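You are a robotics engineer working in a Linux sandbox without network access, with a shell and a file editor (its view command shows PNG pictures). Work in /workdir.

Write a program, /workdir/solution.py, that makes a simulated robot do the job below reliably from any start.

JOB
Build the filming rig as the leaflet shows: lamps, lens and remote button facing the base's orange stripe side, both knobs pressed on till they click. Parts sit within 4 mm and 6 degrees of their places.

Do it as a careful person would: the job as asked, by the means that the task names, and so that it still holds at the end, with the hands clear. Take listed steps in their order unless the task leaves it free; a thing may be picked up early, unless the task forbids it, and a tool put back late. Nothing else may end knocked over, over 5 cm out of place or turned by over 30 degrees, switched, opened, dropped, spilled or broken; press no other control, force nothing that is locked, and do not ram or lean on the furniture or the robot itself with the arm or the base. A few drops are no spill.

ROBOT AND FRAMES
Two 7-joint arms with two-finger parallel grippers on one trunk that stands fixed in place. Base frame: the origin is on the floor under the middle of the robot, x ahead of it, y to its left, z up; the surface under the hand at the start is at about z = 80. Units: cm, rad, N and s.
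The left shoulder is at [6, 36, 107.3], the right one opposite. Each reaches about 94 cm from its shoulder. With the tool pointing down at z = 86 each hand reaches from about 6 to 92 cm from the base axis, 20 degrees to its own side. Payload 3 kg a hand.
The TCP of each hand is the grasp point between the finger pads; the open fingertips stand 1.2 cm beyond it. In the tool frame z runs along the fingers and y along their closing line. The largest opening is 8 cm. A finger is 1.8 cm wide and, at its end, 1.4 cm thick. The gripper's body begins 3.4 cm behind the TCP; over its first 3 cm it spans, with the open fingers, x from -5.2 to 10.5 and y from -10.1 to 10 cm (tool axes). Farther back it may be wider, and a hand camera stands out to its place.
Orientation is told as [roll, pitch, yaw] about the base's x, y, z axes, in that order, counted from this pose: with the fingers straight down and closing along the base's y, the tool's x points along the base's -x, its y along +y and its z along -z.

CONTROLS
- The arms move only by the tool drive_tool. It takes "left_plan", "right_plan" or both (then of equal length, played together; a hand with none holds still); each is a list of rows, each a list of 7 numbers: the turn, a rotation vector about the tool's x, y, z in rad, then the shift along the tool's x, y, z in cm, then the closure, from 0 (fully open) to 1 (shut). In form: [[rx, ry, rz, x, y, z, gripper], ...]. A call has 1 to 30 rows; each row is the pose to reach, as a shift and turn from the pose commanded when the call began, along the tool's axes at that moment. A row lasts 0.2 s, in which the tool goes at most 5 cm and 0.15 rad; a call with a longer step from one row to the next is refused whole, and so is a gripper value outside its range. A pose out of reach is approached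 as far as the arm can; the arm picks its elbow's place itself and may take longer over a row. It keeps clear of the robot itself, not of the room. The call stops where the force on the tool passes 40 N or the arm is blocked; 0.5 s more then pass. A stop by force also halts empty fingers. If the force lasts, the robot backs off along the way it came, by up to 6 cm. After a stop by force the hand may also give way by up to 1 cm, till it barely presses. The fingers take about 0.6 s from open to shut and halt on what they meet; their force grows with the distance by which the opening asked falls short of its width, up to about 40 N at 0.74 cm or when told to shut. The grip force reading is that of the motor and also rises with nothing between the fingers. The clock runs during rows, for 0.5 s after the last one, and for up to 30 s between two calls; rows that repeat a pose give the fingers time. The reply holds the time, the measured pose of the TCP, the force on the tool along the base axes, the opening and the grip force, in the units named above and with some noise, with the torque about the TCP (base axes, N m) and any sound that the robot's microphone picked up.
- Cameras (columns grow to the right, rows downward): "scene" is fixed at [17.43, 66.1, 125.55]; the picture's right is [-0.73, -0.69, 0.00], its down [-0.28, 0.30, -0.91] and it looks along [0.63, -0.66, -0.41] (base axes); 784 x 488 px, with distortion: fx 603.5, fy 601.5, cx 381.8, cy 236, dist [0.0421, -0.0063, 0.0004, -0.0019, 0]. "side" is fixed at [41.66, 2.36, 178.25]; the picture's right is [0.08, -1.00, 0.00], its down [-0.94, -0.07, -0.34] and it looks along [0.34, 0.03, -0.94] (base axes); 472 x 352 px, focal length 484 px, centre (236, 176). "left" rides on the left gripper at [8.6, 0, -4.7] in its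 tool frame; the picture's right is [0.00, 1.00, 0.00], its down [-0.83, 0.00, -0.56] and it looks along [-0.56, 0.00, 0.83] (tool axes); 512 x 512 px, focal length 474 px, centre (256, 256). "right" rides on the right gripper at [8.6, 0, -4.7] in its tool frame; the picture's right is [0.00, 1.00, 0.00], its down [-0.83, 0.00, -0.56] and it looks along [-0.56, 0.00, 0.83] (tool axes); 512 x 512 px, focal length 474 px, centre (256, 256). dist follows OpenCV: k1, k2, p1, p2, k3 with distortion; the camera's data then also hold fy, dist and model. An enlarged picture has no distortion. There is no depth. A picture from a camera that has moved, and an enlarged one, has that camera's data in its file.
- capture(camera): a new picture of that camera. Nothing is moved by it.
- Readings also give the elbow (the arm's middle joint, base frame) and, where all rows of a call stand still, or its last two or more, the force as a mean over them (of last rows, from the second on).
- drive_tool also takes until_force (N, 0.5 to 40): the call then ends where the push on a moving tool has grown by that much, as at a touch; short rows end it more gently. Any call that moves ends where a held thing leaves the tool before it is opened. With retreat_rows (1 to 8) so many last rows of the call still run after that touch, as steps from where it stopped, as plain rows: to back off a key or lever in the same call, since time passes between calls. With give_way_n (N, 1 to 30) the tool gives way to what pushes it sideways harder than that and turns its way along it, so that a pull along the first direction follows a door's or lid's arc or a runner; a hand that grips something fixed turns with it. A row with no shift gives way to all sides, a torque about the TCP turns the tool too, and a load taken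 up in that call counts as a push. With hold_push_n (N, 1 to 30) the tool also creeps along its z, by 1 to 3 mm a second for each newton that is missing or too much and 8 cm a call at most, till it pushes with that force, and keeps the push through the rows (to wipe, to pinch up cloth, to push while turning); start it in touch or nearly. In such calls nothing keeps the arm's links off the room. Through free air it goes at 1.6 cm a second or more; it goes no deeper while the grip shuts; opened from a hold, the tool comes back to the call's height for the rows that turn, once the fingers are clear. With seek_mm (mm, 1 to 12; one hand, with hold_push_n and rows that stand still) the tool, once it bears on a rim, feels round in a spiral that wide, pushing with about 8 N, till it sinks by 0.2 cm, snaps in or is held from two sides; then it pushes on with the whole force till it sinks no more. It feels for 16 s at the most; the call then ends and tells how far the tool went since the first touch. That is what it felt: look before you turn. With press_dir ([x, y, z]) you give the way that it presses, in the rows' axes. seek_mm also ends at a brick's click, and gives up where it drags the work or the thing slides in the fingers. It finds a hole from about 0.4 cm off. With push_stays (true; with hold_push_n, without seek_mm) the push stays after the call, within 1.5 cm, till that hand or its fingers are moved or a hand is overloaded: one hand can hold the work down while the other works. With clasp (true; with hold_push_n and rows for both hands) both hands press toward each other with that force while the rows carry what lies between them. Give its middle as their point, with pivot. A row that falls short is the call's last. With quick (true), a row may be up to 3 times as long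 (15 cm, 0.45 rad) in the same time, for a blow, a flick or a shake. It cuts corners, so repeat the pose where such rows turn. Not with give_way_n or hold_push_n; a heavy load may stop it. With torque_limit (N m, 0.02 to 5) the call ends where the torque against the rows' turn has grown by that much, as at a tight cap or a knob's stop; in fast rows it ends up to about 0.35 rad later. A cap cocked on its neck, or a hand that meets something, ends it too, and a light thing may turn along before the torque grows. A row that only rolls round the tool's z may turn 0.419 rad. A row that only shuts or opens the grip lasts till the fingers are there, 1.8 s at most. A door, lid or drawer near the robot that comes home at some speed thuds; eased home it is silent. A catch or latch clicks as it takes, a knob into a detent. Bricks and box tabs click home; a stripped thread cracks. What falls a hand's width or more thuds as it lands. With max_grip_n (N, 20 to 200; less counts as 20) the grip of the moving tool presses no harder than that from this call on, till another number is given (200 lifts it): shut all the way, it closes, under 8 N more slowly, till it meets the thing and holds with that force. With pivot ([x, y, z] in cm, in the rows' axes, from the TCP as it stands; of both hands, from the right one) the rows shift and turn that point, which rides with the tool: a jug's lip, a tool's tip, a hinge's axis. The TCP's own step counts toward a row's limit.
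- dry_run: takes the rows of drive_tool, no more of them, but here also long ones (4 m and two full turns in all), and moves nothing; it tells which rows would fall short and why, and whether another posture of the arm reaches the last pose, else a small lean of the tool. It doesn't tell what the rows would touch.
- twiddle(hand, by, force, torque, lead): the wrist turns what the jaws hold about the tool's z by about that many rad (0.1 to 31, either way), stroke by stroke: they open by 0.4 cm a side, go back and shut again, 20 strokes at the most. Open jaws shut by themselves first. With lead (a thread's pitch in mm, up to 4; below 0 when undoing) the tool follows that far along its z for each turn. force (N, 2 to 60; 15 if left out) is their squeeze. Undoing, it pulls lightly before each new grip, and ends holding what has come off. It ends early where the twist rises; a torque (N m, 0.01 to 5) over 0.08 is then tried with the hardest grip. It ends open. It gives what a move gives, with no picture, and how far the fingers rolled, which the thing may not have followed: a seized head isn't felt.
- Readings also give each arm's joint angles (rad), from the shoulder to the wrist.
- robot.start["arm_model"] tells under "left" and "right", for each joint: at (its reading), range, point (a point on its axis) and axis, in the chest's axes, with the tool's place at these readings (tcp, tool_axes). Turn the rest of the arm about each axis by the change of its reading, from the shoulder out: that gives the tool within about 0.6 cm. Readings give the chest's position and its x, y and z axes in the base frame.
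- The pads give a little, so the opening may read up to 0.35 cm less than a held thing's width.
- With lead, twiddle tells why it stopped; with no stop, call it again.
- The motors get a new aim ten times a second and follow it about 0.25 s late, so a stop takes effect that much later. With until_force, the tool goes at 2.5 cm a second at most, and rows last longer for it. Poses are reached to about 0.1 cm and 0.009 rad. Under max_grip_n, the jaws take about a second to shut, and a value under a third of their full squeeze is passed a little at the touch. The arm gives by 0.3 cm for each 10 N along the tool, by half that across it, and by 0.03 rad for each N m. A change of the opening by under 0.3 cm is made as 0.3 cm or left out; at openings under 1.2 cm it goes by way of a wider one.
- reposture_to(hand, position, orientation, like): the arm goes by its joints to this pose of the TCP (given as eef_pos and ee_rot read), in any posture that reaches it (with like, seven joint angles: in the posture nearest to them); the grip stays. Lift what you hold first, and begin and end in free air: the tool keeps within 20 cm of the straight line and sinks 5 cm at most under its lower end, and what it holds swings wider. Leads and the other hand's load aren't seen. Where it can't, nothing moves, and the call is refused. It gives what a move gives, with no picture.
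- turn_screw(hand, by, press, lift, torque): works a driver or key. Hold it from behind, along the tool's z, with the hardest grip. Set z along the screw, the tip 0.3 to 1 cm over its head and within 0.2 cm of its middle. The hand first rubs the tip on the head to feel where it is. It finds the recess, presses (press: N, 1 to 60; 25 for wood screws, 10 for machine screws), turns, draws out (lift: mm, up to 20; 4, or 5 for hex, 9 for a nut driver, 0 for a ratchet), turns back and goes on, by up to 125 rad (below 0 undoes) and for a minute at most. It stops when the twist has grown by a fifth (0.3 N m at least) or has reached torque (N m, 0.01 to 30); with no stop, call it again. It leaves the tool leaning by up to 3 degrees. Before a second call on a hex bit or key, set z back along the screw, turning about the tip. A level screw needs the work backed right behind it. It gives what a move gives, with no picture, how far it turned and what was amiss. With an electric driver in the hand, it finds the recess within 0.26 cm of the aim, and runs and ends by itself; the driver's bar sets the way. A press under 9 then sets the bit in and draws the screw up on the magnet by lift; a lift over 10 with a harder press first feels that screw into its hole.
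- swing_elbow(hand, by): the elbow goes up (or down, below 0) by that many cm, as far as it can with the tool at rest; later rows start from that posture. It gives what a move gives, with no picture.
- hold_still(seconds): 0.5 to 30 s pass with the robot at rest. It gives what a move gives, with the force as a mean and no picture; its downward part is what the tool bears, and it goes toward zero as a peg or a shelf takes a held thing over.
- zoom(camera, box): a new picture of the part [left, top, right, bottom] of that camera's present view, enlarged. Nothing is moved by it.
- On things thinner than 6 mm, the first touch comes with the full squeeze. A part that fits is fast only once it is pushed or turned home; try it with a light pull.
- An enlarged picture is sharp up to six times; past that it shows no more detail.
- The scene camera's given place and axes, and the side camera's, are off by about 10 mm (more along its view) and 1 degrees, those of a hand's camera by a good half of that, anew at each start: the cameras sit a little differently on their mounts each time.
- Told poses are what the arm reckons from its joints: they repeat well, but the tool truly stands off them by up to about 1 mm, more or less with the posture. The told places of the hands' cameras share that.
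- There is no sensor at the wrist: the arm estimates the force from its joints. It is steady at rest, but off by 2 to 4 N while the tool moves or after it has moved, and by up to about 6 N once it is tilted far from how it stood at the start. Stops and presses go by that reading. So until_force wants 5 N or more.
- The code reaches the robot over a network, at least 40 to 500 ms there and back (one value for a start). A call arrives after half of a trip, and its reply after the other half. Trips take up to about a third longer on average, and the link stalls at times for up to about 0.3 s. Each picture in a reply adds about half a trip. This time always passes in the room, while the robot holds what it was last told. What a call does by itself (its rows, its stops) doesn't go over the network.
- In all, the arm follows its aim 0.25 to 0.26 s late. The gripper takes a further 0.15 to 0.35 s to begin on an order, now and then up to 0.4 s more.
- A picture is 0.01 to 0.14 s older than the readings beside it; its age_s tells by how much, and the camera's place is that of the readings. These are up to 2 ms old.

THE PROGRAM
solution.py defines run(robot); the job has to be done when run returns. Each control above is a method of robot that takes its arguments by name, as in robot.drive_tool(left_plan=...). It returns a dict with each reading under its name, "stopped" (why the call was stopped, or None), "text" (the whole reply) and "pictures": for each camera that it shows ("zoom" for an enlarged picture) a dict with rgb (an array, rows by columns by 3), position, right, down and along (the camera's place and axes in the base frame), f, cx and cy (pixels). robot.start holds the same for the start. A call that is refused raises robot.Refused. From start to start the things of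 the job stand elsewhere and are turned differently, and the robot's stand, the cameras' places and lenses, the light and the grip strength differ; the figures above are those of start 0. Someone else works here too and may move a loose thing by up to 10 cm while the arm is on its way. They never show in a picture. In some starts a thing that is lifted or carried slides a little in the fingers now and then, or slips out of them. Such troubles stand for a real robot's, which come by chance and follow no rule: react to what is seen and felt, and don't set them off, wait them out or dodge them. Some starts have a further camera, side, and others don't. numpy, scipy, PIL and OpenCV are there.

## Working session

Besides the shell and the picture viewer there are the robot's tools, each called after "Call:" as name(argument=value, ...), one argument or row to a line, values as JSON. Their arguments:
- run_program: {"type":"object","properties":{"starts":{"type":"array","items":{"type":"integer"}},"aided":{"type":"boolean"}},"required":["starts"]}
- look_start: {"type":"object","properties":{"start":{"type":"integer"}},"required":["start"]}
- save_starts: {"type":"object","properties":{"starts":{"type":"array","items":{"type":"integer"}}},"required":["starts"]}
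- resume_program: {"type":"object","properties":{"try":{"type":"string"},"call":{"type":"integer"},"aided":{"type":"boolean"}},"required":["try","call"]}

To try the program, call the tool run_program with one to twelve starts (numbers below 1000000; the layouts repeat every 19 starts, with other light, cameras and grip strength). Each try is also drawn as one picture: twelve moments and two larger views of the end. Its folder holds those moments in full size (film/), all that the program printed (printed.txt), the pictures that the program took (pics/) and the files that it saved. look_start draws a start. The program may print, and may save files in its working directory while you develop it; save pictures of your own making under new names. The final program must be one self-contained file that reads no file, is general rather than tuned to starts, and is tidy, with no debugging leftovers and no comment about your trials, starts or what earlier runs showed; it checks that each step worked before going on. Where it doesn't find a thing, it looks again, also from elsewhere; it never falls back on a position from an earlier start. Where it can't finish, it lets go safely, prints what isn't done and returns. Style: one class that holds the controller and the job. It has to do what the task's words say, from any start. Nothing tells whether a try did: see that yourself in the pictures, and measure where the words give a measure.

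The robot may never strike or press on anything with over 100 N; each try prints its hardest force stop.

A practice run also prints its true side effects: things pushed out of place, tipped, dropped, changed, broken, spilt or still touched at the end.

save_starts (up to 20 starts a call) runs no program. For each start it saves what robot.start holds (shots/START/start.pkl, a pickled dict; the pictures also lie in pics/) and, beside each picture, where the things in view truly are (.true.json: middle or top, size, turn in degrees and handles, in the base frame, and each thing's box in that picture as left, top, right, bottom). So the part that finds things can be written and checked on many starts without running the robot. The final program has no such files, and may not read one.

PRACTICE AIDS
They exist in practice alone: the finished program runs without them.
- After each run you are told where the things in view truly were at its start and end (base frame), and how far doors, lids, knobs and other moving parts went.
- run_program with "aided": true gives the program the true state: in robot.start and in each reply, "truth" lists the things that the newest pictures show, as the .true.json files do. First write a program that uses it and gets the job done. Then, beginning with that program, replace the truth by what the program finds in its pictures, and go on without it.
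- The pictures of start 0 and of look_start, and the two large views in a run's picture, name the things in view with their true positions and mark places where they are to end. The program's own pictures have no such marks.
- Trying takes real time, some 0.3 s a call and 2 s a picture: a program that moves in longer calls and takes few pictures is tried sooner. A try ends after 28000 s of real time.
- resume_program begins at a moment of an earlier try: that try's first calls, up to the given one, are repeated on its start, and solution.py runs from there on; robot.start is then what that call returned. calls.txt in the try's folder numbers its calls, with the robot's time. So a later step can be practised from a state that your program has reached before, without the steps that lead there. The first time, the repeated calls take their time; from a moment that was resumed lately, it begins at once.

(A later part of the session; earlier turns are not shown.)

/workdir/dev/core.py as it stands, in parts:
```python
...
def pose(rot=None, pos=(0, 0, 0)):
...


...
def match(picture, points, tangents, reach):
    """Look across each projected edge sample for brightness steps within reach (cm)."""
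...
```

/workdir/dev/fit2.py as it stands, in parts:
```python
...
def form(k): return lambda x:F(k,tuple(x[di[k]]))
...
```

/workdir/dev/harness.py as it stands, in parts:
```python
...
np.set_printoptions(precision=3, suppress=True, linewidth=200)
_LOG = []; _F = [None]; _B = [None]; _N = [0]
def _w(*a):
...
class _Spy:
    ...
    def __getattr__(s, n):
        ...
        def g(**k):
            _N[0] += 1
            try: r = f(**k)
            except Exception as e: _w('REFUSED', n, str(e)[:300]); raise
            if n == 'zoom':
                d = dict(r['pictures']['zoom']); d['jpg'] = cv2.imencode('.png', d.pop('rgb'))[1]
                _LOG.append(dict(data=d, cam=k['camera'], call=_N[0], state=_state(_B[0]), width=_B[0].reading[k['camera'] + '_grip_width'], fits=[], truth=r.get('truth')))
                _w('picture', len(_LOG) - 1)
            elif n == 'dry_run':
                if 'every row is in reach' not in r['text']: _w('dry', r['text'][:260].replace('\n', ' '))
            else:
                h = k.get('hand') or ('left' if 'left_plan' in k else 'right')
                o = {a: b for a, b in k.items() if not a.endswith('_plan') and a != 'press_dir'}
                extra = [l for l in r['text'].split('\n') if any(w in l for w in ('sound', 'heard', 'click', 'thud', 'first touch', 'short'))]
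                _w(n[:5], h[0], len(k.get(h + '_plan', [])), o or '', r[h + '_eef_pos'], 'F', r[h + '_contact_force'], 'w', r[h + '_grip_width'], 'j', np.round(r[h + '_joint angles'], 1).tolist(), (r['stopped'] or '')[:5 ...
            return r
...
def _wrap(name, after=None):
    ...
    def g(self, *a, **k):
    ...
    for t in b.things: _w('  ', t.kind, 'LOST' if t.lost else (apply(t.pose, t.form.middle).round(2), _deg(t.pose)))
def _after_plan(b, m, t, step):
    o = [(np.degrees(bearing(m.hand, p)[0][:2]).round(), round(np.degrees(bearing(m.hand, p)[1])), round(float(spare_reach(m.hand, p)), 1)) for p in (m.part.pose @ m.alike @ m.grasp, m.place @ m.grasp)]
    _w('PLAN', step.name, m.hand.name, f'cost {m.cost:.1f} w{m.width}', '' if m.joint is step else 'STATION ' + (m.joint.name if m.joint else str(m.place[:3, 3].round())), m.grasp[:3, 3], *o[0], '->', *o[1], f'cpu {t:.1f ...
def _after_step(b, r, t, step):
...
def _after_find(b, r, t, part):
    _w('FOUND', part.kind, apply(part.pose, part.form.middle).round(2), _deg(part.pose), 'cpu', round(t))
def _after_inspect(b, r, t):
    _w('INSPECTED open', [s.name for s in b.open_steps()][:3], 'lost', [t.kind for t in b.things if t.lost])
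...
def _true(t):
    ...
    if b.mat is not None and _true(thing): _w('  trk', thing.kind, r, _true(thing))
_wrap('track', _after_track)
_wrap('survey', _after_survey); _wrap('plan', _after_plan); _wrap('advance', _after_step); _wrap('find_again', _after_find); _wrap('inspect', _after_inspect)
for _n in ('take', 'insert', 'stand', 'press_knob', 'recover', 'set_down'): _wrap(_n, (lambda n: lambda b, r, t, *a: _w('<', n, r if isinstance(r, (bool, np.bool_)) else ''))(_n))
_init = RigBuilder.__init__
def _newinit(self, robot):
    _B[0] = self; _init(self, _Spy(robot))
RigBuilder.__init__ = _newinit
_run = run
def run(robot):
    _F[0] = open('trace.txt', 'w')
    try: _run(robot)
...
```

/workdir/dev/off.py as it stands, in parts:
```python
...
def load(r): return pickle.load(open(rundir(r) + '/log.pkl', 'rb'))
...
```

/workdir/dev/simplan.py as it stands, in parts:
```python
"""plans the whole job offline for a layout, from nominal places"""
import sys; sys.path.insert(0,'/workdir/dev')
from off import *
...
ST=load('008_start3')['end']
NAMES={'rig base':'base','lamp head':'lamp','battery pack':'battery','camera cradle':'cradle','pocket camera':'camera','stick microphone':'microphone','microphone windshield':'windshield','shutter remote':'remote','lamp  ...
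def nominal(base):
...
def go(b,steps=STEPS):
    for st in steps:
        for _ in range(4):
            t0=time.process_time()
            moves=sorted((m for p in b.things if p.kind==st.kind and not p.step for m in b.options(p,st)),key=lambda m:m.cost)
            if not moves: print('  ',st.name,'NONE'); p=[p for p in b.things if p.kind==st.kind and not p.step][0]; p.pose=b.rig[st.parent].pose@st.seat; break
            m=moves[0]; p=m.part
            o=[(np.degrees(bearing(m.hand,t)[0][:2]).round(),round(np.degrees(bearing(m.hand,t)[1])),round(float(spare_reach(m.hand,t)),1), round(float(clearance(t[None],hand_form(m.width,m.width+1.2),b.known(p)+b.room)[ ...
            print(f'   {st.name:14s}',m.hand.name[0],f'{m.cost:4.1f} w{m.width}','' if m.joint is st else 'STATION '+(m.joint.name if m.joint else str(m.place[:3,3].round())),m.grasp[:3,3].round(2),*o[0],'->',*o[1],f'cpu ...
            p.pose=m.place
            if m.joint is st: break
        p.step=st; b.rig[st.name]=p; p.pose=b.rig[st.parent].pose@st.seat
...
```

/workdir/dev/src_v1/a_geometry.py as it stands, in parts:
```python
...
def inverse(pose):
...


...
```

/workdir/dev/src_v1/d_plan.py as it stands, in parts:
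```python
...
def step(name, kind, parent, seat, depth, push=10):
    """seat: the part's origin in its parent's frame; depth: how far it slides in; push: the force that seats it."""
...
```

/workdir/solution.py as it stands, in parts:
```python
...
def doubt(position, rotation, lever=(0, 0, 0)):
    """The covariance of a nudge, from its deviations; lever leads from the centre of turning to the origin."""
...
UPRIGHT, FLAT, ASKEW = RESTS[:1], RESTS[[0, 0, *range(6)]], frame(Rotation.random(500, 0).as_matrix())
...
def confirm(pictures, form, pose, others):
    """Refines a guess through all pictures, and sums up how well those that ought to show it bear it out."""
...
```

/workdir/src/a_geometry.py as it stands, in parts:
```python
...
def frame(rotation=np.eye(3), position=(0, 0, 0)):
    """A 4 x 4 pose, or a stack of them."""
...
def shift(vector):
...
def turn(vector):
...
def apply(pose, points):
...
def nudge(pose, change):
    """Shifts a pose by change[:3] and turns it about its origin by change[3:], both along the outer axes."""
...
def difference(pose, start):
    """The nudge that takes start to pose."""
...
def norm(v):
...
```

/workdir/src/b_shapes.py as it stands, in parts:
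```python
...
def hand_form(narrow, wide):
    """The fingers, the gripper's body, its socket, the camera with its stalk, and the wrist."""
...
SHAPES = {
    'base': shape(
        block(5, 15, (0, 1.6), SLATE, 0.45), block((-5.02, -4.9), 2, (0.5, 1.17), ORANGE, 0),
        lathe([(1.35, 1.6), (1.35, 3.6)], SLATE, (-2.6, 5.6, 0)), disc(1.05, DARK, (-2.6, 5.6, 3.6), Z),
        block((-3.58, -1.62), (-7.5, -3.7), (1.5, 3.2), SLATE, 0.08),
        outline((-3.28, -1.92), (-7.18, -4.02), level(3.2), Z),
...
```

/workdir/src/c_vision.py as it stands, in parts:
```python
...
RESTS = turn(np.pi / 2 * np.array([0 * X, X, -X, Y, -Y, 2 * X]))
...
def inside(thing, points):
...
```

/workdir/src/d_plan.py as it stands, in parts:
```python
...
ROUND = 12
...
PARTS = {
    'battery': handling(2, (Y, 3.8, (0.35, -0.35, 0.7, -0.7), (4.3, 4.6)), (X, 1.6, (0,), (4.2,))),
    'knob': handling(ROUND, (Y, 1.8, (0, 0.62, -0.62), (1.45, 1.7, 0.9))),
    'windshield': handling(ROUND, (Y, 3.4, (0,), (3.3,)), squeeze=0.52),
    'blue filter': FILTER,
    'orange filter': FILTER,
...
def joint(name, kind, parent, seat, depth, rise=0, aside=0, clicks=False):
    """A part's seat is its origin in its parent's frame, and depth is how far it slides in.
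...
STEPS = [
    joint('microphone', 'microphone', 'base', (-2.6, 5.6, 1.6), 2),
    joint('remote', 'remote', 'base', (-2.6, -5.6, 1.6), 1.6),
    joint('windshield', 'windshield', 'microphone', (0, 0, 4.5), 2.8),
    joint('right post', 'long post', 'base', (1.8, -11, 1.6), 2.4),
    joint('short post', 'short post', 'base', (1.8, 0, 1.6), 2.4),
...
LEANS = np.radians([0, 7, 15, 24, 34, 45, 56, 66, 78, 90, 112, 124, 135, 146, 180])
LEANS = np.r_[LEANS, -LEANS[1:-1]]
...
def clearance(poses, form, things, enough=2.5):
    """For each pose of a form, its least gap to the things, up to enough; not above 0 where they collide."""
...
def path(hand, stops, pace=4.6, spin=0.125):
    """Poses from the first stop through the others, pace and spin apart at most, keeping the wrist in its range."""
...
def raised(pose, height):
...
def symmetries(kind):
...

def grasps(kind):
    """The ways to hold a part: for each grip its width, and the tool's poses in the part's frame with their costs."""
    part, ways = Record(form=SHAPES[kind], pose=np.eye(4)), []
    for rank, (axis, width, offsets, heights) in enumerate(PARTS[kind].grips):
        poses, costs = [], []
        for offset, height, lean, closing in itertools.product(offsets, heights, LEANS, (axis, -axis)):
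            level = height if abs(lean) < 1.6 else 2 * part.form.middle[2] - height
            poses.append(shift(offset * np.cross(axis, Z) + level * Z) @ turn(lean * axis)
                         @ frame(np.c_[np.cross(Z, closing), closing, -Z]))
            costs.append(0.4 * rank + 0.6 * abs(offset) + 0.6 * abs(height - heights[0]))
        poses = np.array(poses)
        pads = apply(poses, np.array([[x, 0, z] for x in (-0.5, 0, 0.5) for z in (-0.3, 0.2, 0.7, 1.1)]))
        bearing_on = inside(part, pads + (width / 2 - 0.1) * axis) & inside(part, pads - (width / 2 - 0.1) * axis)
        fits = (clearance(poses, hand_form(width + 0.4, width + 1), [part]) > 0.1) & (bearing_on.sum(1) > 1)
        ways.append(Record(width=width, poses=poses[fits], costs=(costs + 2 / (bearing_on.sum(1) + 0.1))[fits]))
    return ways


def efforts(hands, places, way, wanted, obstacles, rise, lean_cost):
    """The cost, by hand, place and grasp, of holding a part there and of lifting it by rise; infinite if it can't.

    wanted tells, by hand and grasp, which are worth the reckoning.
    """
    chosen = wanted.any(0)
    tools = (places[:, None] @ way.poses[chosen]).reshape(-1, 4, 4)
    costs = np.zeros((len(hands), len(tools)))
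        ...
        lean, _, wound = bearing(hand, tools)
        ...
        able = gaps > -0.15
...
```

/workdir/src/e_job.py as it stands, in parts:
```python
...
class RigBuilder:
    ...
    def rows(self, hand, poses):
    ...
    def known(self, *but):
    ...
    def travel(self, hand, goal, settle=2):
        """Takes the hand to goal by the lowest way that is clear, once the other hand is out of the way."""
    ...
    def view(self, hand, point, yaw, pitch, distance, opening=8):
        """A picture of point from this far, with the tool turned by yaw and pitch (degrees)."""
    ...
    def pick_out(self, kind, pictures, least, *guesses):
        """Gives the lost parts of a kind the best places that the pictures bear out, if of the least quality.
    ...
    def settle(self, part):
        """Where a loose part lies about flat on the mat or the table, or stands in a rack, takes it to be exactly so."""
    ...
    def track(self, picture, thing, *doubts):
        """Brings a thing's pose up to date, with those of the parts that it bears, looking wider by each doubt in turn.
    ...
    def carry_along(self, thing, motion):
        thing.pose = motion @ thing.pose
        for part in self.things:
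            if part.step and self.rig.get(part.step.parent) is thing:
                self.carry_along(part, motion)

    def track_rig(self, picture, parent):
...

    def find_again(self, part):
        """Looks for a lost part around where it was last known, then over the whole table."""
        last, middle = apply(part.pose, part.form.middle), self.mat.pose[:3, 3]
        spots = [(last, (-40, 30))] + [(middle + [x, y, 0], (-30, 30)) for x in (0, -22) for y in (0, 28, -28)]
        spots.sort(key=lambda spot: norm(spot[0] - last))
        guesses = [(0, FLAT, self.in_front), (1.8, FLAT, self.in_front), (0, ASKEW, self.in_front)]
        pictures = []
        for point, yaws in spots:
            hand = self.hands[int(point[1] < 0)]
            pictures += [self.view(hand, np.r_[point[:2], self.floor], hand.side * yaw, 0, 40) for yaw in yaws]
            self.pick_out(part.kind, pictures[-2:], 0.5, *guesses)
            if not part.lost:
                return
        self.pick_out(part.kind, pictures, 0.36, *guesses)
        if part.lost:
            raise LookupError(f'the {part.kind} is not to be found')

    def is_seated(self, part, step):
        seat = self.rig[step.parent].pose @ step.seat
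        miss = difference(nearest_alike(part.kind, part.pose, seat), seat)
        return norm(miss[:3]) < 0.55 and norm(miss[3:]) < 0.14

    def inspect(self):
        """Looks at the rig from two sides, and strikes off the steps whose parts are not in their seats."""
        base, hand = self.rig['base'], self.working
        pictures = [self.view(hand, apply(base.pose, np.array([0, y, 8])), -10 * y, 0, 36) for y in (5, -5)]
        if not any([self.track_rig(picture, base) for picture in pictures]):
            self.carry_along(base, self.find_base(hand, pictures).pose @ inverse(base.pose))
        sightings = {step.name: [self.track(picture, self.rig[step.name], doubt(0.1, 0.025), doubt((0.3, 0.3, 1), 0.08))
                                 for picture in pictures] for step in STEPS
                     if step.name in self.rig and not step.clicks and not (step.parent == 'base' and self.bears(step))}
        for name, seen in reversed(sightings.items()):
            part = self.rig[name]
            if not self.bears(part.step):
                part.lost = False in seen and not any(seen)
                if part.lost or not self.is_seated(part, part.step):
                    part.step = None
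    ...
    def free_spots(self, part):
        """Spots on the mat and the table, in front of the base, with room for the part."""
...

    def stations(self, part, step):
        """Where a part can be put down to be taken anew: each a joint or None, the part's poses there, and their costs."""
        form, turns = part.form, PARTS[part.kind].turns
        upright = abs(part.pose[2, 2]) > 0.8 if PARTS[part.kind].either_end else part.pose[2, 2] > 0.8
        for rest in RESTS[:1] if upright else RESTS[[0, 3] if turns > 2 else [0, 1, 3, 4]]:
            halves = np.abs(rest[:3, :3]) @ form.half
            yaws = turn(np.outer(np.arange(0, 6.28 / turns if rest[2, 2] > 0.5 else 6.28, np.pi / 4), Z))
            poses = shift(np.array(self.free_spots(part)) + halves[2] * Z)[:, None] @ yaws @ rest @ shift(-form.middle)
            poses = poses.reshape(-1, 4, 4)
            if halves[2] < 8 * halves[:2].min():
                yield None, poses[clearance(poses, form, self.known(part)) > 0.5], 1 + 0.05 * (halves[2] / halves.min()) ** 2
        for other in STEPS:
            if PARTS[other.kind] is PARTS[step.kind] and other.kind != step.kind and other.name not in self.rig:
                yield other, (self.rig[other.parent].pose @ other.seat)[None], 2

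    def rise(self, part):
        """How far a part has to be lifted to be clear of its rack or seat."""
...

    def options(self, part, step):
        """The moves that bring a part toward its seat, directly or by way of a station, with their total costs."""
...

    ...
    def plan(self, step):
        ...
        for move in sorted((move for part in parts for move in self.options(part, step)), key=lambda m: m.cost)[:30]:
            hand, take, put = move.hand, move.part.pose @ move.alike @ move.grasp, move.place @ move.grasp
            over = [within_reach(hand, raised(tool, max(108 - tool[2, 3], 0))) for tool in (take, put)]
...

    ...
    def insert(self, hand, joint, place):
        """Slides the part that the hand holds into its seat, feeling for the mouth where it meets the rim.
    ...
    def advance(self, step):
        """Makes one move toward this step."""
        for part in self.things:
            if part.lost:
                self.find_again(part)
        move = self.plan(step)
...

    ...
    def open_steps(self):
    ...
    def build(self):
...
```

```bash
cd /workdir && python3 - <<'E'
import glob,re,ast
import numpy as np
tot=0
for f in sorted(glob.glob('runs/*/trace.txt')):
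    L=open(f).read().split('\n'); last=None; n=0; plan=''
    for i,l in enumerate(L):
        m=re.match(r'\[ *([\d.]+) c(\d+)\] drive (\w) (\d+) (\{.*?\})? *(\[.*?\]) F .*? w ([\d.]+)',l)
        if 'PLAN' in l: plan=l[l.index('PLAN'):][:30]
        if '< take True' in l: n+=1
        if m:
            p=np.array(ast.literal_eval(m[6]))
            if m[4]=='1' and last is not None and float(m[7])<lw-.5: g=(float(m[1]),p)
            if 'held thing' in l or 'the held' in l: print(f[5:18],plan,'dt',round(float(m[1])-g[0],1),'moved',(p-g[1]).round(1),l[l.index('stopped'):][:18])
            last=p; lw=float(m[7])
    tot+=n
print(tot)
E
python3 -c "import mujoco" ; python3 -c "import pybullet"; nproc
```

```text
009_start13/t PLAN right lamp left cost 1.6  dt 2.7 moved [-0.1 -0.1 15.2] stopped in row 4 (
009_start14/t PLAN camera right cost 1.7 w5. dt 2.9 moved [0.  0.  2.9] stopped in row 1 (
011_start13/t PLAN windshield right cost 1.5 dt 0.0 moved [0. 0. 0.] stopped in row 1 (
011_start14/t PLAN windshield right cost 0.8 dt 2.2 moved [-0.   0.  -0.5] stopped in row 8 (
011_start18/t PLAN windshield right cost 0.8 dt 0.0 moved [0. 0. 0.] stopped in row 1 (
011_start3/tr PLAN windshield right cost 0.7 dt 0.0 moved [0. 0. 0.] stopped in row 1 (
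011_start3/tr PLAN windshield right cost 0.7 dt 3.0 moved [-0.   0.   2.1] stopped in row 2 (
012_start18/t  dt 0.0 moved [0. 0. 0.] stopped in row 1 (
012_start3/tr  dt 0.0 moved [0. 0. 0.] stopped in row 1 (
012_start3/tr  dt 0.0 moved [0. 0. 0.] stopped in row 1 (
013_start18/t  dt 1.5 moved [-0.   0.   0.2] stopped in row 1 (
013_start18/t  dt 0.0 moved [0. 0. 0.] stopped in row 1 (
013_start18/t  dt 1.5 moved [0.  0.  0.3] stopped in row 1 (
014_start13/t PLAN cradle left cost 3.3 w6.2 dt 2.7 moved [-0.7 -2.6 15.1] stopped in row 4 (
014_start14/t PLAN left battery right cost 3 dt 2.6 moved [-0.   0.   2.7] stopped in row 1 (
014_start18/t PLAN cradle left cost 1.0 w6.2 dt 2.0 moved [-0.  -0.   2.5] stopped in row 2 (
017_start0/tr PLAN right post left cost 1.9  dt 2.3 moved [ 1.2 -3.5 12.1] stopped in row 4 (
017_start2/tr PLAN camera right cost 3.1 w5. dt 3.0 moved [ 2.2 20.6 14.7] stopped in row 9 (
367
2Traceback (most recent call last):
  File "<string>", line 1, in <module>
    import pybullet
ModuleNotFoundError: No module named 'pybullet'
```

```bash
cd /workdir && python3 -c "import mujoco;print(mujoco.__version__)" && cat > dev/dropgen.py <<'E'
"""drops my own part models from the planned carry paths, to get plausible rest poses for testing the planner"""
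import sys; sys.path.insert(0,'/workdir/dev')
from simplan import *
import mujoco, copy
rng=np.random.default_rng(int(sys.argv[1]))
def q(p): x,y,z,w=Rotation.from_matrix(p[:3,:3]).as_quat(); return f'{w} {x} {y} {z}'
def v(a): return ' '.join(str(float(x)/100) for x in a)
def geoms(t):
    k=getattr(t,'kind','')
    if k in('knob','microphone'): return f'<geom type="cylinder" pos="{v(t.form.middle)}" size="{v(t.form.half[[0,2]])}"/>'
    if k=='windshield': return f'<geom type="cylinder" pos="0 0 .016" size=".017 .016"/><geom type="sphere" pos="0 0 .027" size=".015"/>'
    return ''.join(f'<geom type="box" pos="{v(s[:3])}" size="{v(s[3:])}"/>' for s in t.form.solids if s[3:].min()>.05)
def drop(b,part,pose,vel):
    xml='<mujoco><option timestep=".001"/><default><geom friction=".6 .005 .0003" condim="6" solref=".006 1" density="800"/></default><worldbody>'
    for t in b.known(part)+b.room: xml+=f'<body pos="{v(t.pose[:3,3])}" quat="{q(t.pose)}">{geoms(t)}</body>'
    xml+=f'<body pos="{v(pose[:3,3])}" quat="{q(pose)}"><freejoint/>{geoms(part)}</body></worldbody></mujoco>'
    m=mujoco.MjModel.from_xml_string(xml); d=mujoco.MjData(m); d.qvel[:3]=vel/100; d.qvel[3:]=rng.normal(0,1.5,3)
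    mujoco.mj_step(m,d,3000); w,x,y,z=d.qpos[3:7]
    return frame(Rotation.from_quat([x,y,z,w]).as_matrix(),d.qpos[:3]*100)
cases=[]
for base in [(77.3,5),(77.3,-5),(72.3,0),(67.3,-10),(67.3,5)][int(sys.argv[1])::2]:
    b=nominal(base)
    for st in STEPS:
        for _ in range(4):
            m=min((m for p in b.things if p.kind==st.kind and not p.step for m in b.options(p,st)),key=lambda m:m.cost); p=m.part; h=m.hand
            p.pose=p.pose@m.alike; h.aim=raised(p.pose@m.grasp,b.rise(p)); h.load,h.grip=p,inverse(m.grasp); b.working=h; h.opening=0
            b.reading={f'{h.name}_grip_width':m.width}; got=[]
            b.glide=lambda hand,*stops,**k: got.append(path(hand,[hand.aim,*stops]))
            b.travel(h,raised(m.place,(m.joint.depth+4.5) if m.joint else 3)@m.grasp); P=np.r_[h.aim[None],got[0]]@h.grip; h.load=None
            for _ in range(3):
                i=min(rng.integers(0,9),len(P)-2); rest=drop(b,p,nudge(P[i],difference(P[i+1],P[i])*rng.random()),(P[i+1,:3,3]-P[i,:3,3])*5)
                cases.append(dict(base=base,step=st.name,poses=[rest if t is p else t.pose.copy() for t in b.things],steps=[t.step and t.step.name for t in b.things],index=[t is p for t in b.things].index(True)))
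            p.pose=m.place
            if m.joint is st: break
        p.step=st; b.rig[st.name]=p; p.pose=b.rig[st.parent].pose@st.seat
pickle.dump(cases,open(f'dev/drops{sys.argv[1]}.pkl','wb')); print(len(cases))
E
cat > dev/droptest.py <<'E'
import sys; sys.path.insert(0,'/workdir/dev')
from simplan import *
CASES=sum((pickle.load(open(f'dev/drops{k}.pkl','rb')) for k in (0,1)),[])
def setup(c):
    b=nominal(c['base'])
    for t,p,s in zip(b.things,c['poses'],c['steps']):
        t.pose=p; t.step=next((x for x in STEPS if x.name==s),None)
        if s: b.rig[s]=t
    return b,b.things[c['index']],next(x for x in STEPS if x.name==c['step'])
def best(b,p,st):
    if hasattr(b,'moves_for'): return next(iter(b.moves_for([p],st)),None)
    return min(b.options(p,st),key=lambda m:m.cost,default=None)
def test(i):
    c=CASES[i]; b,p,st=setup(c); b.settle(p); out=f"{i:3d} {c['base']} {st.name:13s} at {(apply(p.pose,p.form.middle)-[*c['base'],80.5]).round(1)} up {p.pose[2,:3].round(2)}"; t0=time.process_time()
    for n in range(5):
        m=best(b,p,st)
        if not m: out+=' NONE'; break
        gap=clearance((p.pose@m.alike@m.grasp)[None],hand_form(m.width,m.width+1.2),b.known(p)+b.room)[0]
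        out+=f' | {m.hand.name[0]} w{m.width} c{m.cost:.0f} g{gap:.2f}'; p.pose=m.place
        if m.joint is st: out+=' OK'; break
    else: out+=' LOOP'
    print(out,f'cpu {time.process_time()-t0:.0f}',flush=True)
if __name__=='__main__':
    for i in eval(sys.argv[1]): test(i)
E
export OMP_NUM_THREADS=1; (python3 dev/dropgen.py 0 & python3 dev/dropgen.py 1; wait)
```

```text
3.10.0
108
162
```

```bash
cd /workdir && export OMP_NUM_THREADS=1; (timeout 570 python3 dev/droptest.py "range(0,270,6)" > dev/base_a.txt & timeout 570 python3 dev/droptest.py "range(3,270,6)" > dev/base_b.txt; wait); cat dev/base_?.txt | wc -l; cat dev/base_?.txt | grep -c OK;  cat dev/base_?.txt | grep -v OK | sort -n
```

```text
85
65
  3 (77.3, 5) remote        at [ 1.1 -4.9  2.2] up [-1. -0.  0.] NONE cpu 2
  6 (77.3, 5) windshield    at [14.2 -4.7  1.2] up [ 1.  0. -0.] NONE cpu 3
 42 (77.3, 5) orange filter at [11.8 -6.3  0.1] up [-1. -0.  0.] NONE cpu 14
 45 (77.3, 5) orange filter at [-1.2 10.2  3.3] up [ 0.75  0.66 -0.  ] NONE cpu 15
 48 (77.3, 5) blue filter   at [-1.1 -7.1  3.9] up [-0.3   0.95 -0.  ] NONE cpu 14
 60 (72.3, 0) remote        at [ -4.1 -11.3   3.1] up [-0.  1.  0.] NONE cpu 3
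 63 (72.3, 0) windshield    at [ 23.9 -31.7   1.2] up [ 1.  0. -0.] NONE cpu 3
 66 (72.3, 0) right post    at [-3.9 11.2  2.4] up [-0. -1.  0.] NONE cpu 9
 75 (72.3, 0) cradle        at [11.5 13.2  1.7] up [-0. -0. -1.] NONE cpu 27
 90 (72.3, 0) right battery at [ 11.7 -11.9   1.9] up [-0.  1.  0.] NONE cpu 22
102 (72.3, 0) right knob    at [ 0.9 17.   0.9] up [1. 0. 0.] NONE cpu 30
114 (67.3, 5) windshield    at [  2.7 -33.6   1.7] up [ 1.  0. -0.] NONE cpu 3
129 (67.3, 5) camera        at [ -2.9 -33.5   2.7] up [ 0. -1.  0.] NONE cpu 4
150 (67.3, 5) orange filter at [  8.8 -21.5   1.6] up [-0.92 -0.   -0.38] NONE cpu 19
162 (77.3, -5) microphone    at [3.3 8.5 2.5] up [ 1. -0. -0.] NONE cpu 7
180 (77.3, -5) cradle        at [13.5 15.1  1.7] up [-0.2  -0.03 -0.98] NONE cpu 19
198 (77.3, -5) right battery at [  2.3 -17.5   2.6] up [-0.7  -0.65 -0.3 ] NONE cpu 16
207 (77.3, -5) blue filter   at [  4.1 -18.4   2.1] up [ 1.  0. -0.] NONE cpu 12
237 (67.3, -10) cradle        at [ 7.8 27.9  1.7] up [0.97 0.   0.26] NONE cpu 27
258 (67.3, -10) orange filter at [  2.1 -21.    2.1] up [-1. -0.  0.] NONE cpu 20
```

```bash
cd /workdir && cp -r src src_017 && python3 - <<'E'
p='src/d_plan.py'; s=open(p).read()
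old=s[s.index("def grasps(kind):"):s.index("def efforts(")]
new='''def way_to_hold(kind, axis, width, poses, costs):
    """Keeps those poses of the tool, in the part's frame, at which the pads bear on the part and nothing else does."""
    part = Record(form=SHAPES[kind], pose=np.eye(4))
    pads = apply(poses, np.array([[x, 0, z] for x in (-0.5, 0, 0.5) for z in (-0.3, 0.2, 0.7, 1.1)]))
    bearing_on = (inside(part, pads + (width / 2 - 0.1) * axis) & inside(part, pads - (width / 2 - 0.1) * axis)).sum(1)
    fits = (clearance(poses, hand_form(width + 0.4, width + 1), [part]) > 0.1) & (bearing_on > 1)
    return Record(width=width, poses=poses[fits], costs=(costs + 2 / (bearing_on + 0.1))[fits])


def grasps(kind):
    """The usual ways to hold a part: for each grip its width, and the tool's poses on the part with their costs."""
    for rank, (axis, width, offsets, heights) in enumerate(PARTS[kind].grips):
        poses, costs = [], []
        for offset, height, lean, closing in itertools.product(offsets, heights, LEANS, (axis, -axis)):
            level = height if abs(lean) < 1.6 else 2 * SHAPES[kind].middle[2] - height
            poses.append(shift(offset * np.cross(axis, Z) + level * Z) @ turn(lean * axis)
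                         @ frame(np.c_[np.cross(Z, closing), closing, -Z]))
            costs.append(0.4 * rank + 0.6 * abs(offset) + 0.6 * abs(height - heights[0]))
        yield way_to_hold(kind, axis, width, np.array(poses), costs)


def odd_grasps(kind):
    """Ways to hold a part anywhere and from any side, for when it lies where the usual ones fail."""
    form = SHAPES[kind]
    for (middle, half), k in itertools.product(form.solids[:2].reshape(-1, 2, 3), range(3)):
        across, approach, axis = np.roll(np.eye(3), 2 - k, 0)[[1, 0, 2]]
        if half.min() > 0.1 and half[k] < 3.3 and (k or PARTS[kind].turns < 4):
            reach = np.maximum(half - 0.4, 0) * (1 - axis) * (Z if PARTS[kind].turns == ROUND else 1)
            points = middle + list(itertools.product(*(np.linspace(-r, r, 1 + 2 * int(r / 2 + 0.9)) for r in reach)))
            spins = turn(np.outer(np.arange(24) * np.pi / 12, axis)) @ frame(np.c_[across, axis, approach])
            tools = np.concatenate([spins @ turn(roll * Z) @ shift(-back * Z) for roll in (0, np.pi) for back in (0, 0.9)])
            poses = (shift(points)[:, None] @ tools).reshape(-1, 4, 4)
            yield way_to_hold(kind, axis, 2 * half[k], poses, 2 + 0.3 * norm(poses[:, :3, 3] - form.middle))


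'''
s=s.replace(old,new); open(p,'w').write(s)
E
python3 - <<'E'
import sys; sys.path.insert(0,'/workdir/dev')
from off import *
import time
for k in PARTS:
    t=time.time(); w=list(odd_grasps(k)); print(k,[(round(x.width,2),len(x.poses)) for x in w],[len(x.poses) for x in grasps(k)],round(time.time()-t,1),{round(float(np.linalg.det(x.poses[0])),2) for x in w if len(x.poses)})
E
```

```text
battery [(np.float64(1.6), 1016), (np.float64(3.8), 1236), (np.float64(5.2), 812), (np.float64(1.62), 192), (np.float64(3.82), 224), (np.float64(0.4), 0)] [448, 56] 0.4 {1.0}
knob [(np.float64(1.8), 288), (np.float64(1.5), 96)] [504] 0.2 {1.0}
windshield [(np.float64(3.4), 252), (np.float64(4.2), 96)] [56] 0.0 {1.0}
blue filter [(np.float64(0.3), 780), (np.float64(4.68), 246), (np.float64(5.6), 28), (np.float64(0.3), 556), (np.float64(2.4), 54), (np.float64(2.3), 0)] [336, 216] 0.7 {1.0}
orange filter [(np.float64(0.3), 780), (np.float64(4.68), 246), (np.float64(5.6), 28), (np.float64(0.3), 556), (np.float64(2.4), 54), (np.float64(2.3), 0)] [336, 216] 0.6 {1.0}
lamp [(np.float64(2.6), 56), (np.float64(5.6), 876), (np.float64(6.2), 516), (np.float64(2.15), 0), (np.float64(4.6), 224), (np.float64(2.8), 210)] [46, 40] 1.9 {1.0}
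cradle [(np.float64(3.6), 1094), (np.float64(6.2), 800), (np.float64(1.6), 344), (np.float64(2.58), 230), (np.float64(2.58), 218), (np.float64(2.0), 0)] [114, 298] 0.6 {1.0}
camera [(np.float64(2.78), 404), (np.float64(5.38), 710), (np.float64(4.6), 1128)] [168, 16] 0.4 {1.0}
long post [(np.float64(1.58), 1272)] [168] 0.1 {1.0}
short post [(np.float64(1.58), 1092)] [336] 0.2 {1.0}
remote [(np.float64(1.2), 1124), (np.float64(3.0), 1252), (np.float64(5.2), 864)] [144] 0.3 {1.0}
microphone [(np.float64(1.8), 220), (np.float64(4.5), 0), (np.float64(1.8), 214), (np.float64(2.8), 0)] [168] 0.1 {1.0}
```

```bash
cd /workdir && python3 - <<'E'
p='src/d_plan.py'; s=open(p).read()
old=s[s.index("def odd_grasps(kind):"):s.index("def efforts(")]
new='''def odd_grasps(kind):
    """Ways to hold a part anywhere and from any side, for when it lies where the usual ones fail."""
    form, turns = SHAPES[kind], PARTS[kind].turns
    ends = [turn(roll * Z) @ shift(-back * Z) for roll in (0, np.pi) for back in (0, 0.6 if turns == ROUND else 0.9)]
    for (middle, half), k in itertools.product(form.solids[:2].reshape(-1, 2, 3), range(turns > 2, 3)):
        across, axis, approach = np.roll(np.eye(3), 1 - k, 0)
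        reach = np.maximum(half - 0.4, 0) * (1 - axis) * (Z if turns == ROUND else 1)
        points = middle + list(itertools.product(*(np.linspace(-r, r, 1 + 2 * int(r / 2 + 0.9)) for r in reach)))
        spins = turn(np.outer(np.arange(24) * np.pi / 12, axis)) @ frame(np.c_[across, axis, approach])
        poses = (shift(points)[:, None, None] @ spins[:, None] @ ends).reshape(-1, 4, 4)
        if half.min() > 0.1 and half[k] < 3.3:
            yield way_to_hold(kind, axis, 2 * half[k], poses, 2 + 0.3 * norm(poses[:, :3, 3] - form.middle))


'''
s=s.replace(old,new); open(p,'w').write(s)

p='src/e_job.py'; s=open(p).read()
old=s[s.index("    def stations(self, part, step):"):s.index("        for other in STEPS:\n            if PARTS[other.kind] is")]
new='''    def stations(self, part, step):
        """Where a part can be put down to be taken anew: each a joint or None, the part's poses there, and a cost."""
        form, turns = part.form, PARTS[part.kind].turns
        upright = (part.pose @ symmetries(part.kind))[:, 2, 2].max()
        rests = RESTS[[0, 3, 5] + [1] * (turns < 3) + [2, 4] * (turns < 2)]
        for rest in rests[rests[:, 2, 2] > upright - 0.8]:
            halves = np.abs(rest[:3, :3]) @ form.half
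            yaws = turn(np.outer(np.arange(0, 6.28 / turns if abs(rest[2, 2]) > 0.5 else 6.28, np.pi / 4), Z))
            spots = shift(np.array(self.free_spots(part)) + halves[2] * Z)
            poses = (spots[:, None] @ yaws @ rest @ shift(-form.middle)).reshape(-1, 4, 4)
            if halves[2] < 8 * halves[:2].min():
                free = clearance(poses, form, self.known(part)) > 0.5
                yield None, poses[free], 1 + 0.05 * (halves[2] / halves.min()) ** 2
'''
s=s.replace(old,new)
old=s[s.index("    def options(self, part, step):"):s.index("            hand, take, put = move.hand")]
new='''    def options(self, part, step, ways):
        """The moves that bring a part toward its seat, directly or by way of a station, with their total costs."""
        alike, usual, obstacles = symmetries(part.kind), list(grasps(part.kind)), self.known(part) + self.room
        yaws, seat, holder = alike[:PARTS[part.kind].turns], self.rig[step.parent].pose @ step.seat, self.working

        def effort(poses, copies, way, wanted, rise, lean_cost):
            places, wanted = (poses[:, None] @ copies).reshape(-1, 4, 4), np.broadcast_to(wanted, (2, len(way.poses)))
            costs = efforts(self.hands, places, way, wanted, obstacles, rise, lean_cost)
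            return costs.reshape(2, len(poses), len(copies), len(way.poses))

        def putting(joint, poses, way, wanted):
            return effort(poses, yaws, way, wanted, *((joint.rise, 5) if joint else (2.5, 2)))

        def moves(joint, poses, onward):
            for way, take in takes:
                put = putting(joint, poses, way, np.isfinite(take).any(1)) + np.reshape(onward, (-1, 1, 1))
                totals = take.min(1) + put.min((1, 2))
                for h, g in np.argwhere(np.isfinite(totals)):
                    spot, yaw = divmod(put[h, ..., g].argmin(), len(yaws))
                    move = Record(hand=self.hands[h], part=part, joint=joint, width=way.width, grasp=way.poses[g],
                                  alike=alike[take[h, :, g].argmin()], place=poses[spot] @ yaws[yaw])
                    move.cost = totals[h, g] + 1.5 * sum(
                        old.hand is move.hand and old.part is part and old.joint is joint
                        and norm(difference(old.grasp, move.grasp)[3:]) < 0.2 for old in self.failed_moves)
                    yield move

        if holder.load is part:
            takes = [(Record(width=holder.span, poses=inverse(holder.grip)[None]),
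                      np.array([[[0 if hand is holder else np.inf]] for hand in self.hands]))]
        else:
            takes = [(way, effort(part.pose[None], alike, way, True, self.rise(part), 2)[:, 0] + way.costs)
                     for way in ways if len(way.poses)]
        takes = [(way, take) for way, take in takes if np.isfinite(take).any()]
        found = list(moves(step, seat[None], 0))
        if takes and min((move.cost for move in found), default=9) > 3:
            fits = [putting(step, seat[None], way, True).min((1, 2)) + way.costs for way in usual]
            for joint, poses, cost in self.stations(part, step):
                if len(poses):
                    onward = [(effort(poses, alike, way, np.isfinite(fit), 2.5, 2) + fit[:, None, None]).min((0, 2, 3))
                              for way, fit in zip(usual, fits)]
                    found += moves(joint, poses, cost + np.minimum(np.min(onward, 0), 25 - 5 * poses[:, 2, 2]))
        return found

    def moves_for(self, parts, step):
        """The moves for these parts, cheapest first; odd grasps are tried where the usual ones serve badly."""
        moves = []
        for ways in (grasps, odd_grasps):
            if all(move.cost > 10 for move in moves):
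                moves += [move for part in parts for move in self.options(part, step, ways(part.kind))]
        return sorted(moves, key=lambda move: move.cost)

    def plan(self, step):
        """The cheapest move toward this step that the arm can follow."""
        load = self.working.load
        parts = [load] if load else [thing for thing in self.known() if thing.kind == step.kind and not thing.step]
        for move in self.moves_for(parts, step)[:30]:
'''
s=s.replace(old,new); open(p,'w').write(s)
E
sed -i 's/moves=sorted((m for p in b.things if p.kind==st.kind and not p.step for m in b.options(p,st)),key=lambda m:m.cost)/moves=b.moves_for([p for p in b.things if p.kind==st.kind and not p.step],st)/' dev/simplan.py
sed -i 's/m=min((m for p in b.things if p.kind==st.kind and not p.step for m in b.options(p,st)),key=lambda m:m.cost)/m=b.moves_for([p for p in b.things if p.kind==st.kind and not p.step],st)[0]/' dev/dropgen.py
export OMP_NUM_THREADS=1; (timeout 570 python3 dev/droptest.py "[3,6,42,45,48,60,63,66,75,90]" & timeout 570 python3 dev/droptest.py "[102,114,129,150,162,180,198,207,237,258]"; wait) | sort -n
```

```text
  3 (77.3, 5) remote        at [ 1.1 -4.9  2.2] up [-1. -0.  0.] | l w3.0 c19 g-0.00 | l w3 c7 g0.17 OK cpu 25
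  6 (77.3, 5) windshield    at [14.2 -4.7  1.2] up [ 1.  0. -0.] NONE cpu 0
 42 (77.3, 5) orange filter at [11.8 -6.3  0.1] up [-1. -0.  0.] NONE cpu 2
 45 (77.3, 5) orange filter at [-1.2 10.2  3.3] up [ 0.75  0.66 -0.  ] NONE cpu 2
 48 (77.3, 5) blue filter   at [-1.1 -7.1  3.9] up [-0.3   0.95 -0.  ] NONE cpu 2
 60 (72.3, 0) remote        at [ -4.1 -11.3   3.1] up [-0.  1.  0.] | r w1.2 c9 g0.97 | r w3 c1 g2.50 OK cpu 11
 63 (72.3, 0) windshield    at [ 23.9 -31.7   1.2] up [ 1.  0. -0.] NONE cpu 0
 66 (72.3, 0) right post    at [-3.9 11.2  2.4] up [-0. -1.  0.] NONE cpu 2
 75 (72.3, 0) cradle        at [11.5 13.2  1.7] up [-0. -0. -1.] | l w6.2 c14 g0.35 | l w6.2 c1 g1.85 OK cpu 20
 90 (72.3, 0) right battery at [ 11.7 -11.9   1.9] up [-0.  1.  0.] NONE cpu 2
102 (72.3, 0) right knob    at [ 0.9 17.   0.9] up [1. 0. 0.] NONE cpu 2
114 (67.3, 5) windshield    at [  2.7 -33.6   1.7] up [ 1.  0. -0.] | r w4.2 c10 g0.35 | r w3.4 c5 g0.35 OK cpu 15
129 (67.3, 5) camera        at [ -2.9 -33.5   2.7] up [ 0. -1.  0.] | r w2.78 c15 g1.90 OK cpu 9
150 (67.3, 5) orange filter at [  8.8 -21.5   1.6] up [-0.92 -0.   -0.38] | r w4.68 c25 g0.50 | l w2.4 c13 g0.00 OK cpu 90
162 (77.3, -5) microphone    at [3.3 8.5 2.5] up [ 1. -0. -0.] | l w1.8 c13 g0.19 | r w1.8 c6 g0.17 OK cpu 25
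180 (77.3, -5) cradle        at [13.5 15.1  1.7] up [-0.2  -0.03 -0.98] NONE cpu 1
198 (77.3, -5) right battery at [  2.3 -17.5   2.6] up [-0.7  -0.65 -0.3 ] | r w1.6 c29 g-0.02 | l w1.6 c8 g0.57 | r w3.8 c2 g1.93 OK cpu 46
207 (77.3, -5) blue filter   at [  4.1 -18.4   2.1] up [ 1.  0. -0.] NONE cpu 2
237 (67.3, -10) cradle        at [ 7.8 27.9  1.7] up [0.97 0.   0.26] | l w6.2 c8 g0.46 | r w6.2 c1 g1.85 OK cpu 25
258 (67.3, -10) orange filter at [  2.1 -21.    2.1] up [-1. -0.  0.] NONE cpu 2
```

```bash
cd /workdir && python3 - <<'E'
p='src/e_job.py'; s=open(p).read()
old=s[s.index("    def find_again(self, part):"):s.index("    def is_seated(")]
new='''    def find_again(self, part):
        """Looks for a lost part around where it was last known, then over the whole table."""
        last, middle = apply(part.pose, part.form.middle), self.mat.pose[:3, 3]
        spots = [(last, (-40, 30))] + [(middle + [x, y, 0], (-30, 30)) for x in (0, -22) for y in (0, 28, -28)]
        spots.sort(key=lambda spot: norm(spot[0] - last))
        guesses = [(0, FLAT, self.in_front), (1.8, FLAT, self.in_front), (0, ASKEW, self.in_front),
                   (1.5, ASKEW, self.in_front)]
        pictures = []
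        for point, yaws in spots:
            hand = self.hands[int(point[1] < 0)]
            pictures += [self.view(hand, np.r_[point[:2], self.floor], hand.side * yaw, 0, 40) for yaw in yaws]
            self.pick_out(part.kind, pictures[-2:], 0.5, *guesses)
            self.find_in_seat(part, pictures[-2:])
            if not part.lost:
                return self.check_around(part, pictures[-2:])
        self.pick_out(part.kind, pictures, 0.36, *guesses)
        if part.lost:
            raise LookupError(f'the {part.kind} is not to be found')

    def find_in_seat(self, part, pictures):
        """Looks whether a lost part sits in or on one of its seats."""
        for step, height in itertools.product(self.open_steps(), (0, 0.5, 1)):
            if part.lost and step.kind == part.kind and step.parent in self.rig:
                seat = raised(self.rig[step.parent].pose @ step.seat, height * step.depth)
                place = confirm(pictures, part.form, seat, self.known())
                if place.quality > 0.55:
                    part.pose, part.cov, part.lost = place.pose, place.cov, False

    def check_around(self, part, pictures):
        """Looks whether the loose parts near one that fell or was moved are still where they were."""
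        for other in self.known(part):
            if other.kind in PARTS and not other.step and norm(other.pose[:3, 3] - part.pose[:3, 3]) < 12:
                seen = [self.track(picture, other, other.cov + doubt(0.1, 0.02), doubt(0.5, 0.1)) for picture in pictures]
                other.lost = seen == [False, False]

'''
s=s.replace(old,new)
s=s.replace('''        for part in self.things:
            if part.lost:
                self.find_again(part)
''','''        while any(part.lost for part in self.things):
            self.find_again(next(part for part in self.things if part.lost))
''')
open(p,'w').write(s)

p='dev/harness.py'; s=open(p).read()
s=s.replace('''            _N[0] += 1
            try: r = f(**k)
''','''            _N[0] += 1
            cut = n == 'drive_tool' and _ARMED[0] is not None and 'until_force' not in k
            if cut:
                key = next(a for a in k if a.endswith('_plan')); rows = k[key]
                if _ARMED[0] >= len(rows) and _ARMED[1] == 0: _ARMED[0] -= len(rows); _ARMED[1] = 1; cut = False
                else:
                    i = min(_ARMED[0], len(rows) - 1); rows = (rows + rows[-1:] * 4)[:i + 4]; _ARMED[0] = None
                    k = {**k, key: [r_[:6] + [max(0, 1 - (_B[0].working.span + 1.5) / 8) if j >= i else r_[6]] for j, r_ in enumerate(rows)]}
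                    _w('DROP', _B[0].working.load.kind, 'row', i)
            try:
                r = f(**k)
                if cut: r['stopped'] = 'the held thing left the tool'
''')
s=s.replace("_LOG = [];","_DROPS = DROPSPEC; _ARMED = [None, 0]; _TODO = []; _RNG = [None]; _STEP = [None]\n_LOG = [];")
s=s.replace("_wrap('track', _after_track)","""_wrap('track', _after_track)
def _after_clasp(b, r, t, *a):
    if r and _STEP[0] in _TODO:
        _TODO.remove(_STEP[0]); _ARMED[:] = [int(_RNG[0].integers(1, 10)), 0]
_wrap('clasp', _after_clasp)""")
s=s.replace("def _after_plan(b, m, t, step):\n","def _after_plan(b, m, t, step):\n    _STEP[0] = step.name\n")
s=s.replace("    _B[0] = self; _init(self, _Spy(robot))","""    _B[0] = self; _init(self, _Spy(robot))
    _RNG[0] = np.random.default_rng(int(robot.start['pictures']['left']['rgb'].sum()))
    if isinstance(_DROPS, int): _TODO[:] = [STEPS[i].name for i in _RNG[0].permutation(16)[:_DROPS]]
    else: _TODO[:] = _DROPS
    if _TODO: _w('to drop', _TODO)""")
s=s.replace("'cpu', round(t))\ndef _after_inspect","'cpu', round(t), _true(part))\ndef _after_inspect")
open(p,'w').write(s)
E
cat > build.sh <<'E'
#!/bin/bash
# ./build.sh final | ./build.sh [number or list of steps whose part the harness lets fall]
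cd /workdir
cat src/[a-e]_*.py > solution.py
[ "$1" = final ] || sed "s/DROPSPEC/${1:-0}/" dev/harness.py >> solution.py
python3 -c "import ast;ast.parse(open('solution.py').read())" && wc -l solution.py
E
./build.sh 5; python3 -m pyflakes solution.py 2>&1 | head
```

```text
1597 solution.py
python3.13: No module named pyflakes
```

```bash
cd /workdir && python3 - <<'E'
p='src/e_job.py'; s=open(p).read()
s=s.replace('''        """Makes one move toward this step."""
        while any(part.lost for part in self.things):
            self.find_again(next(part for part in self.things if part.lost))
''','''        """Makes one move toward this step, unless a part has to be found first."""
        for part in self.things:
            if part.lost:
                return self.find_again(part)
''')
open(p,'w').write(s)
E
./build.sh 5
```

```text
1598 solution.py
```

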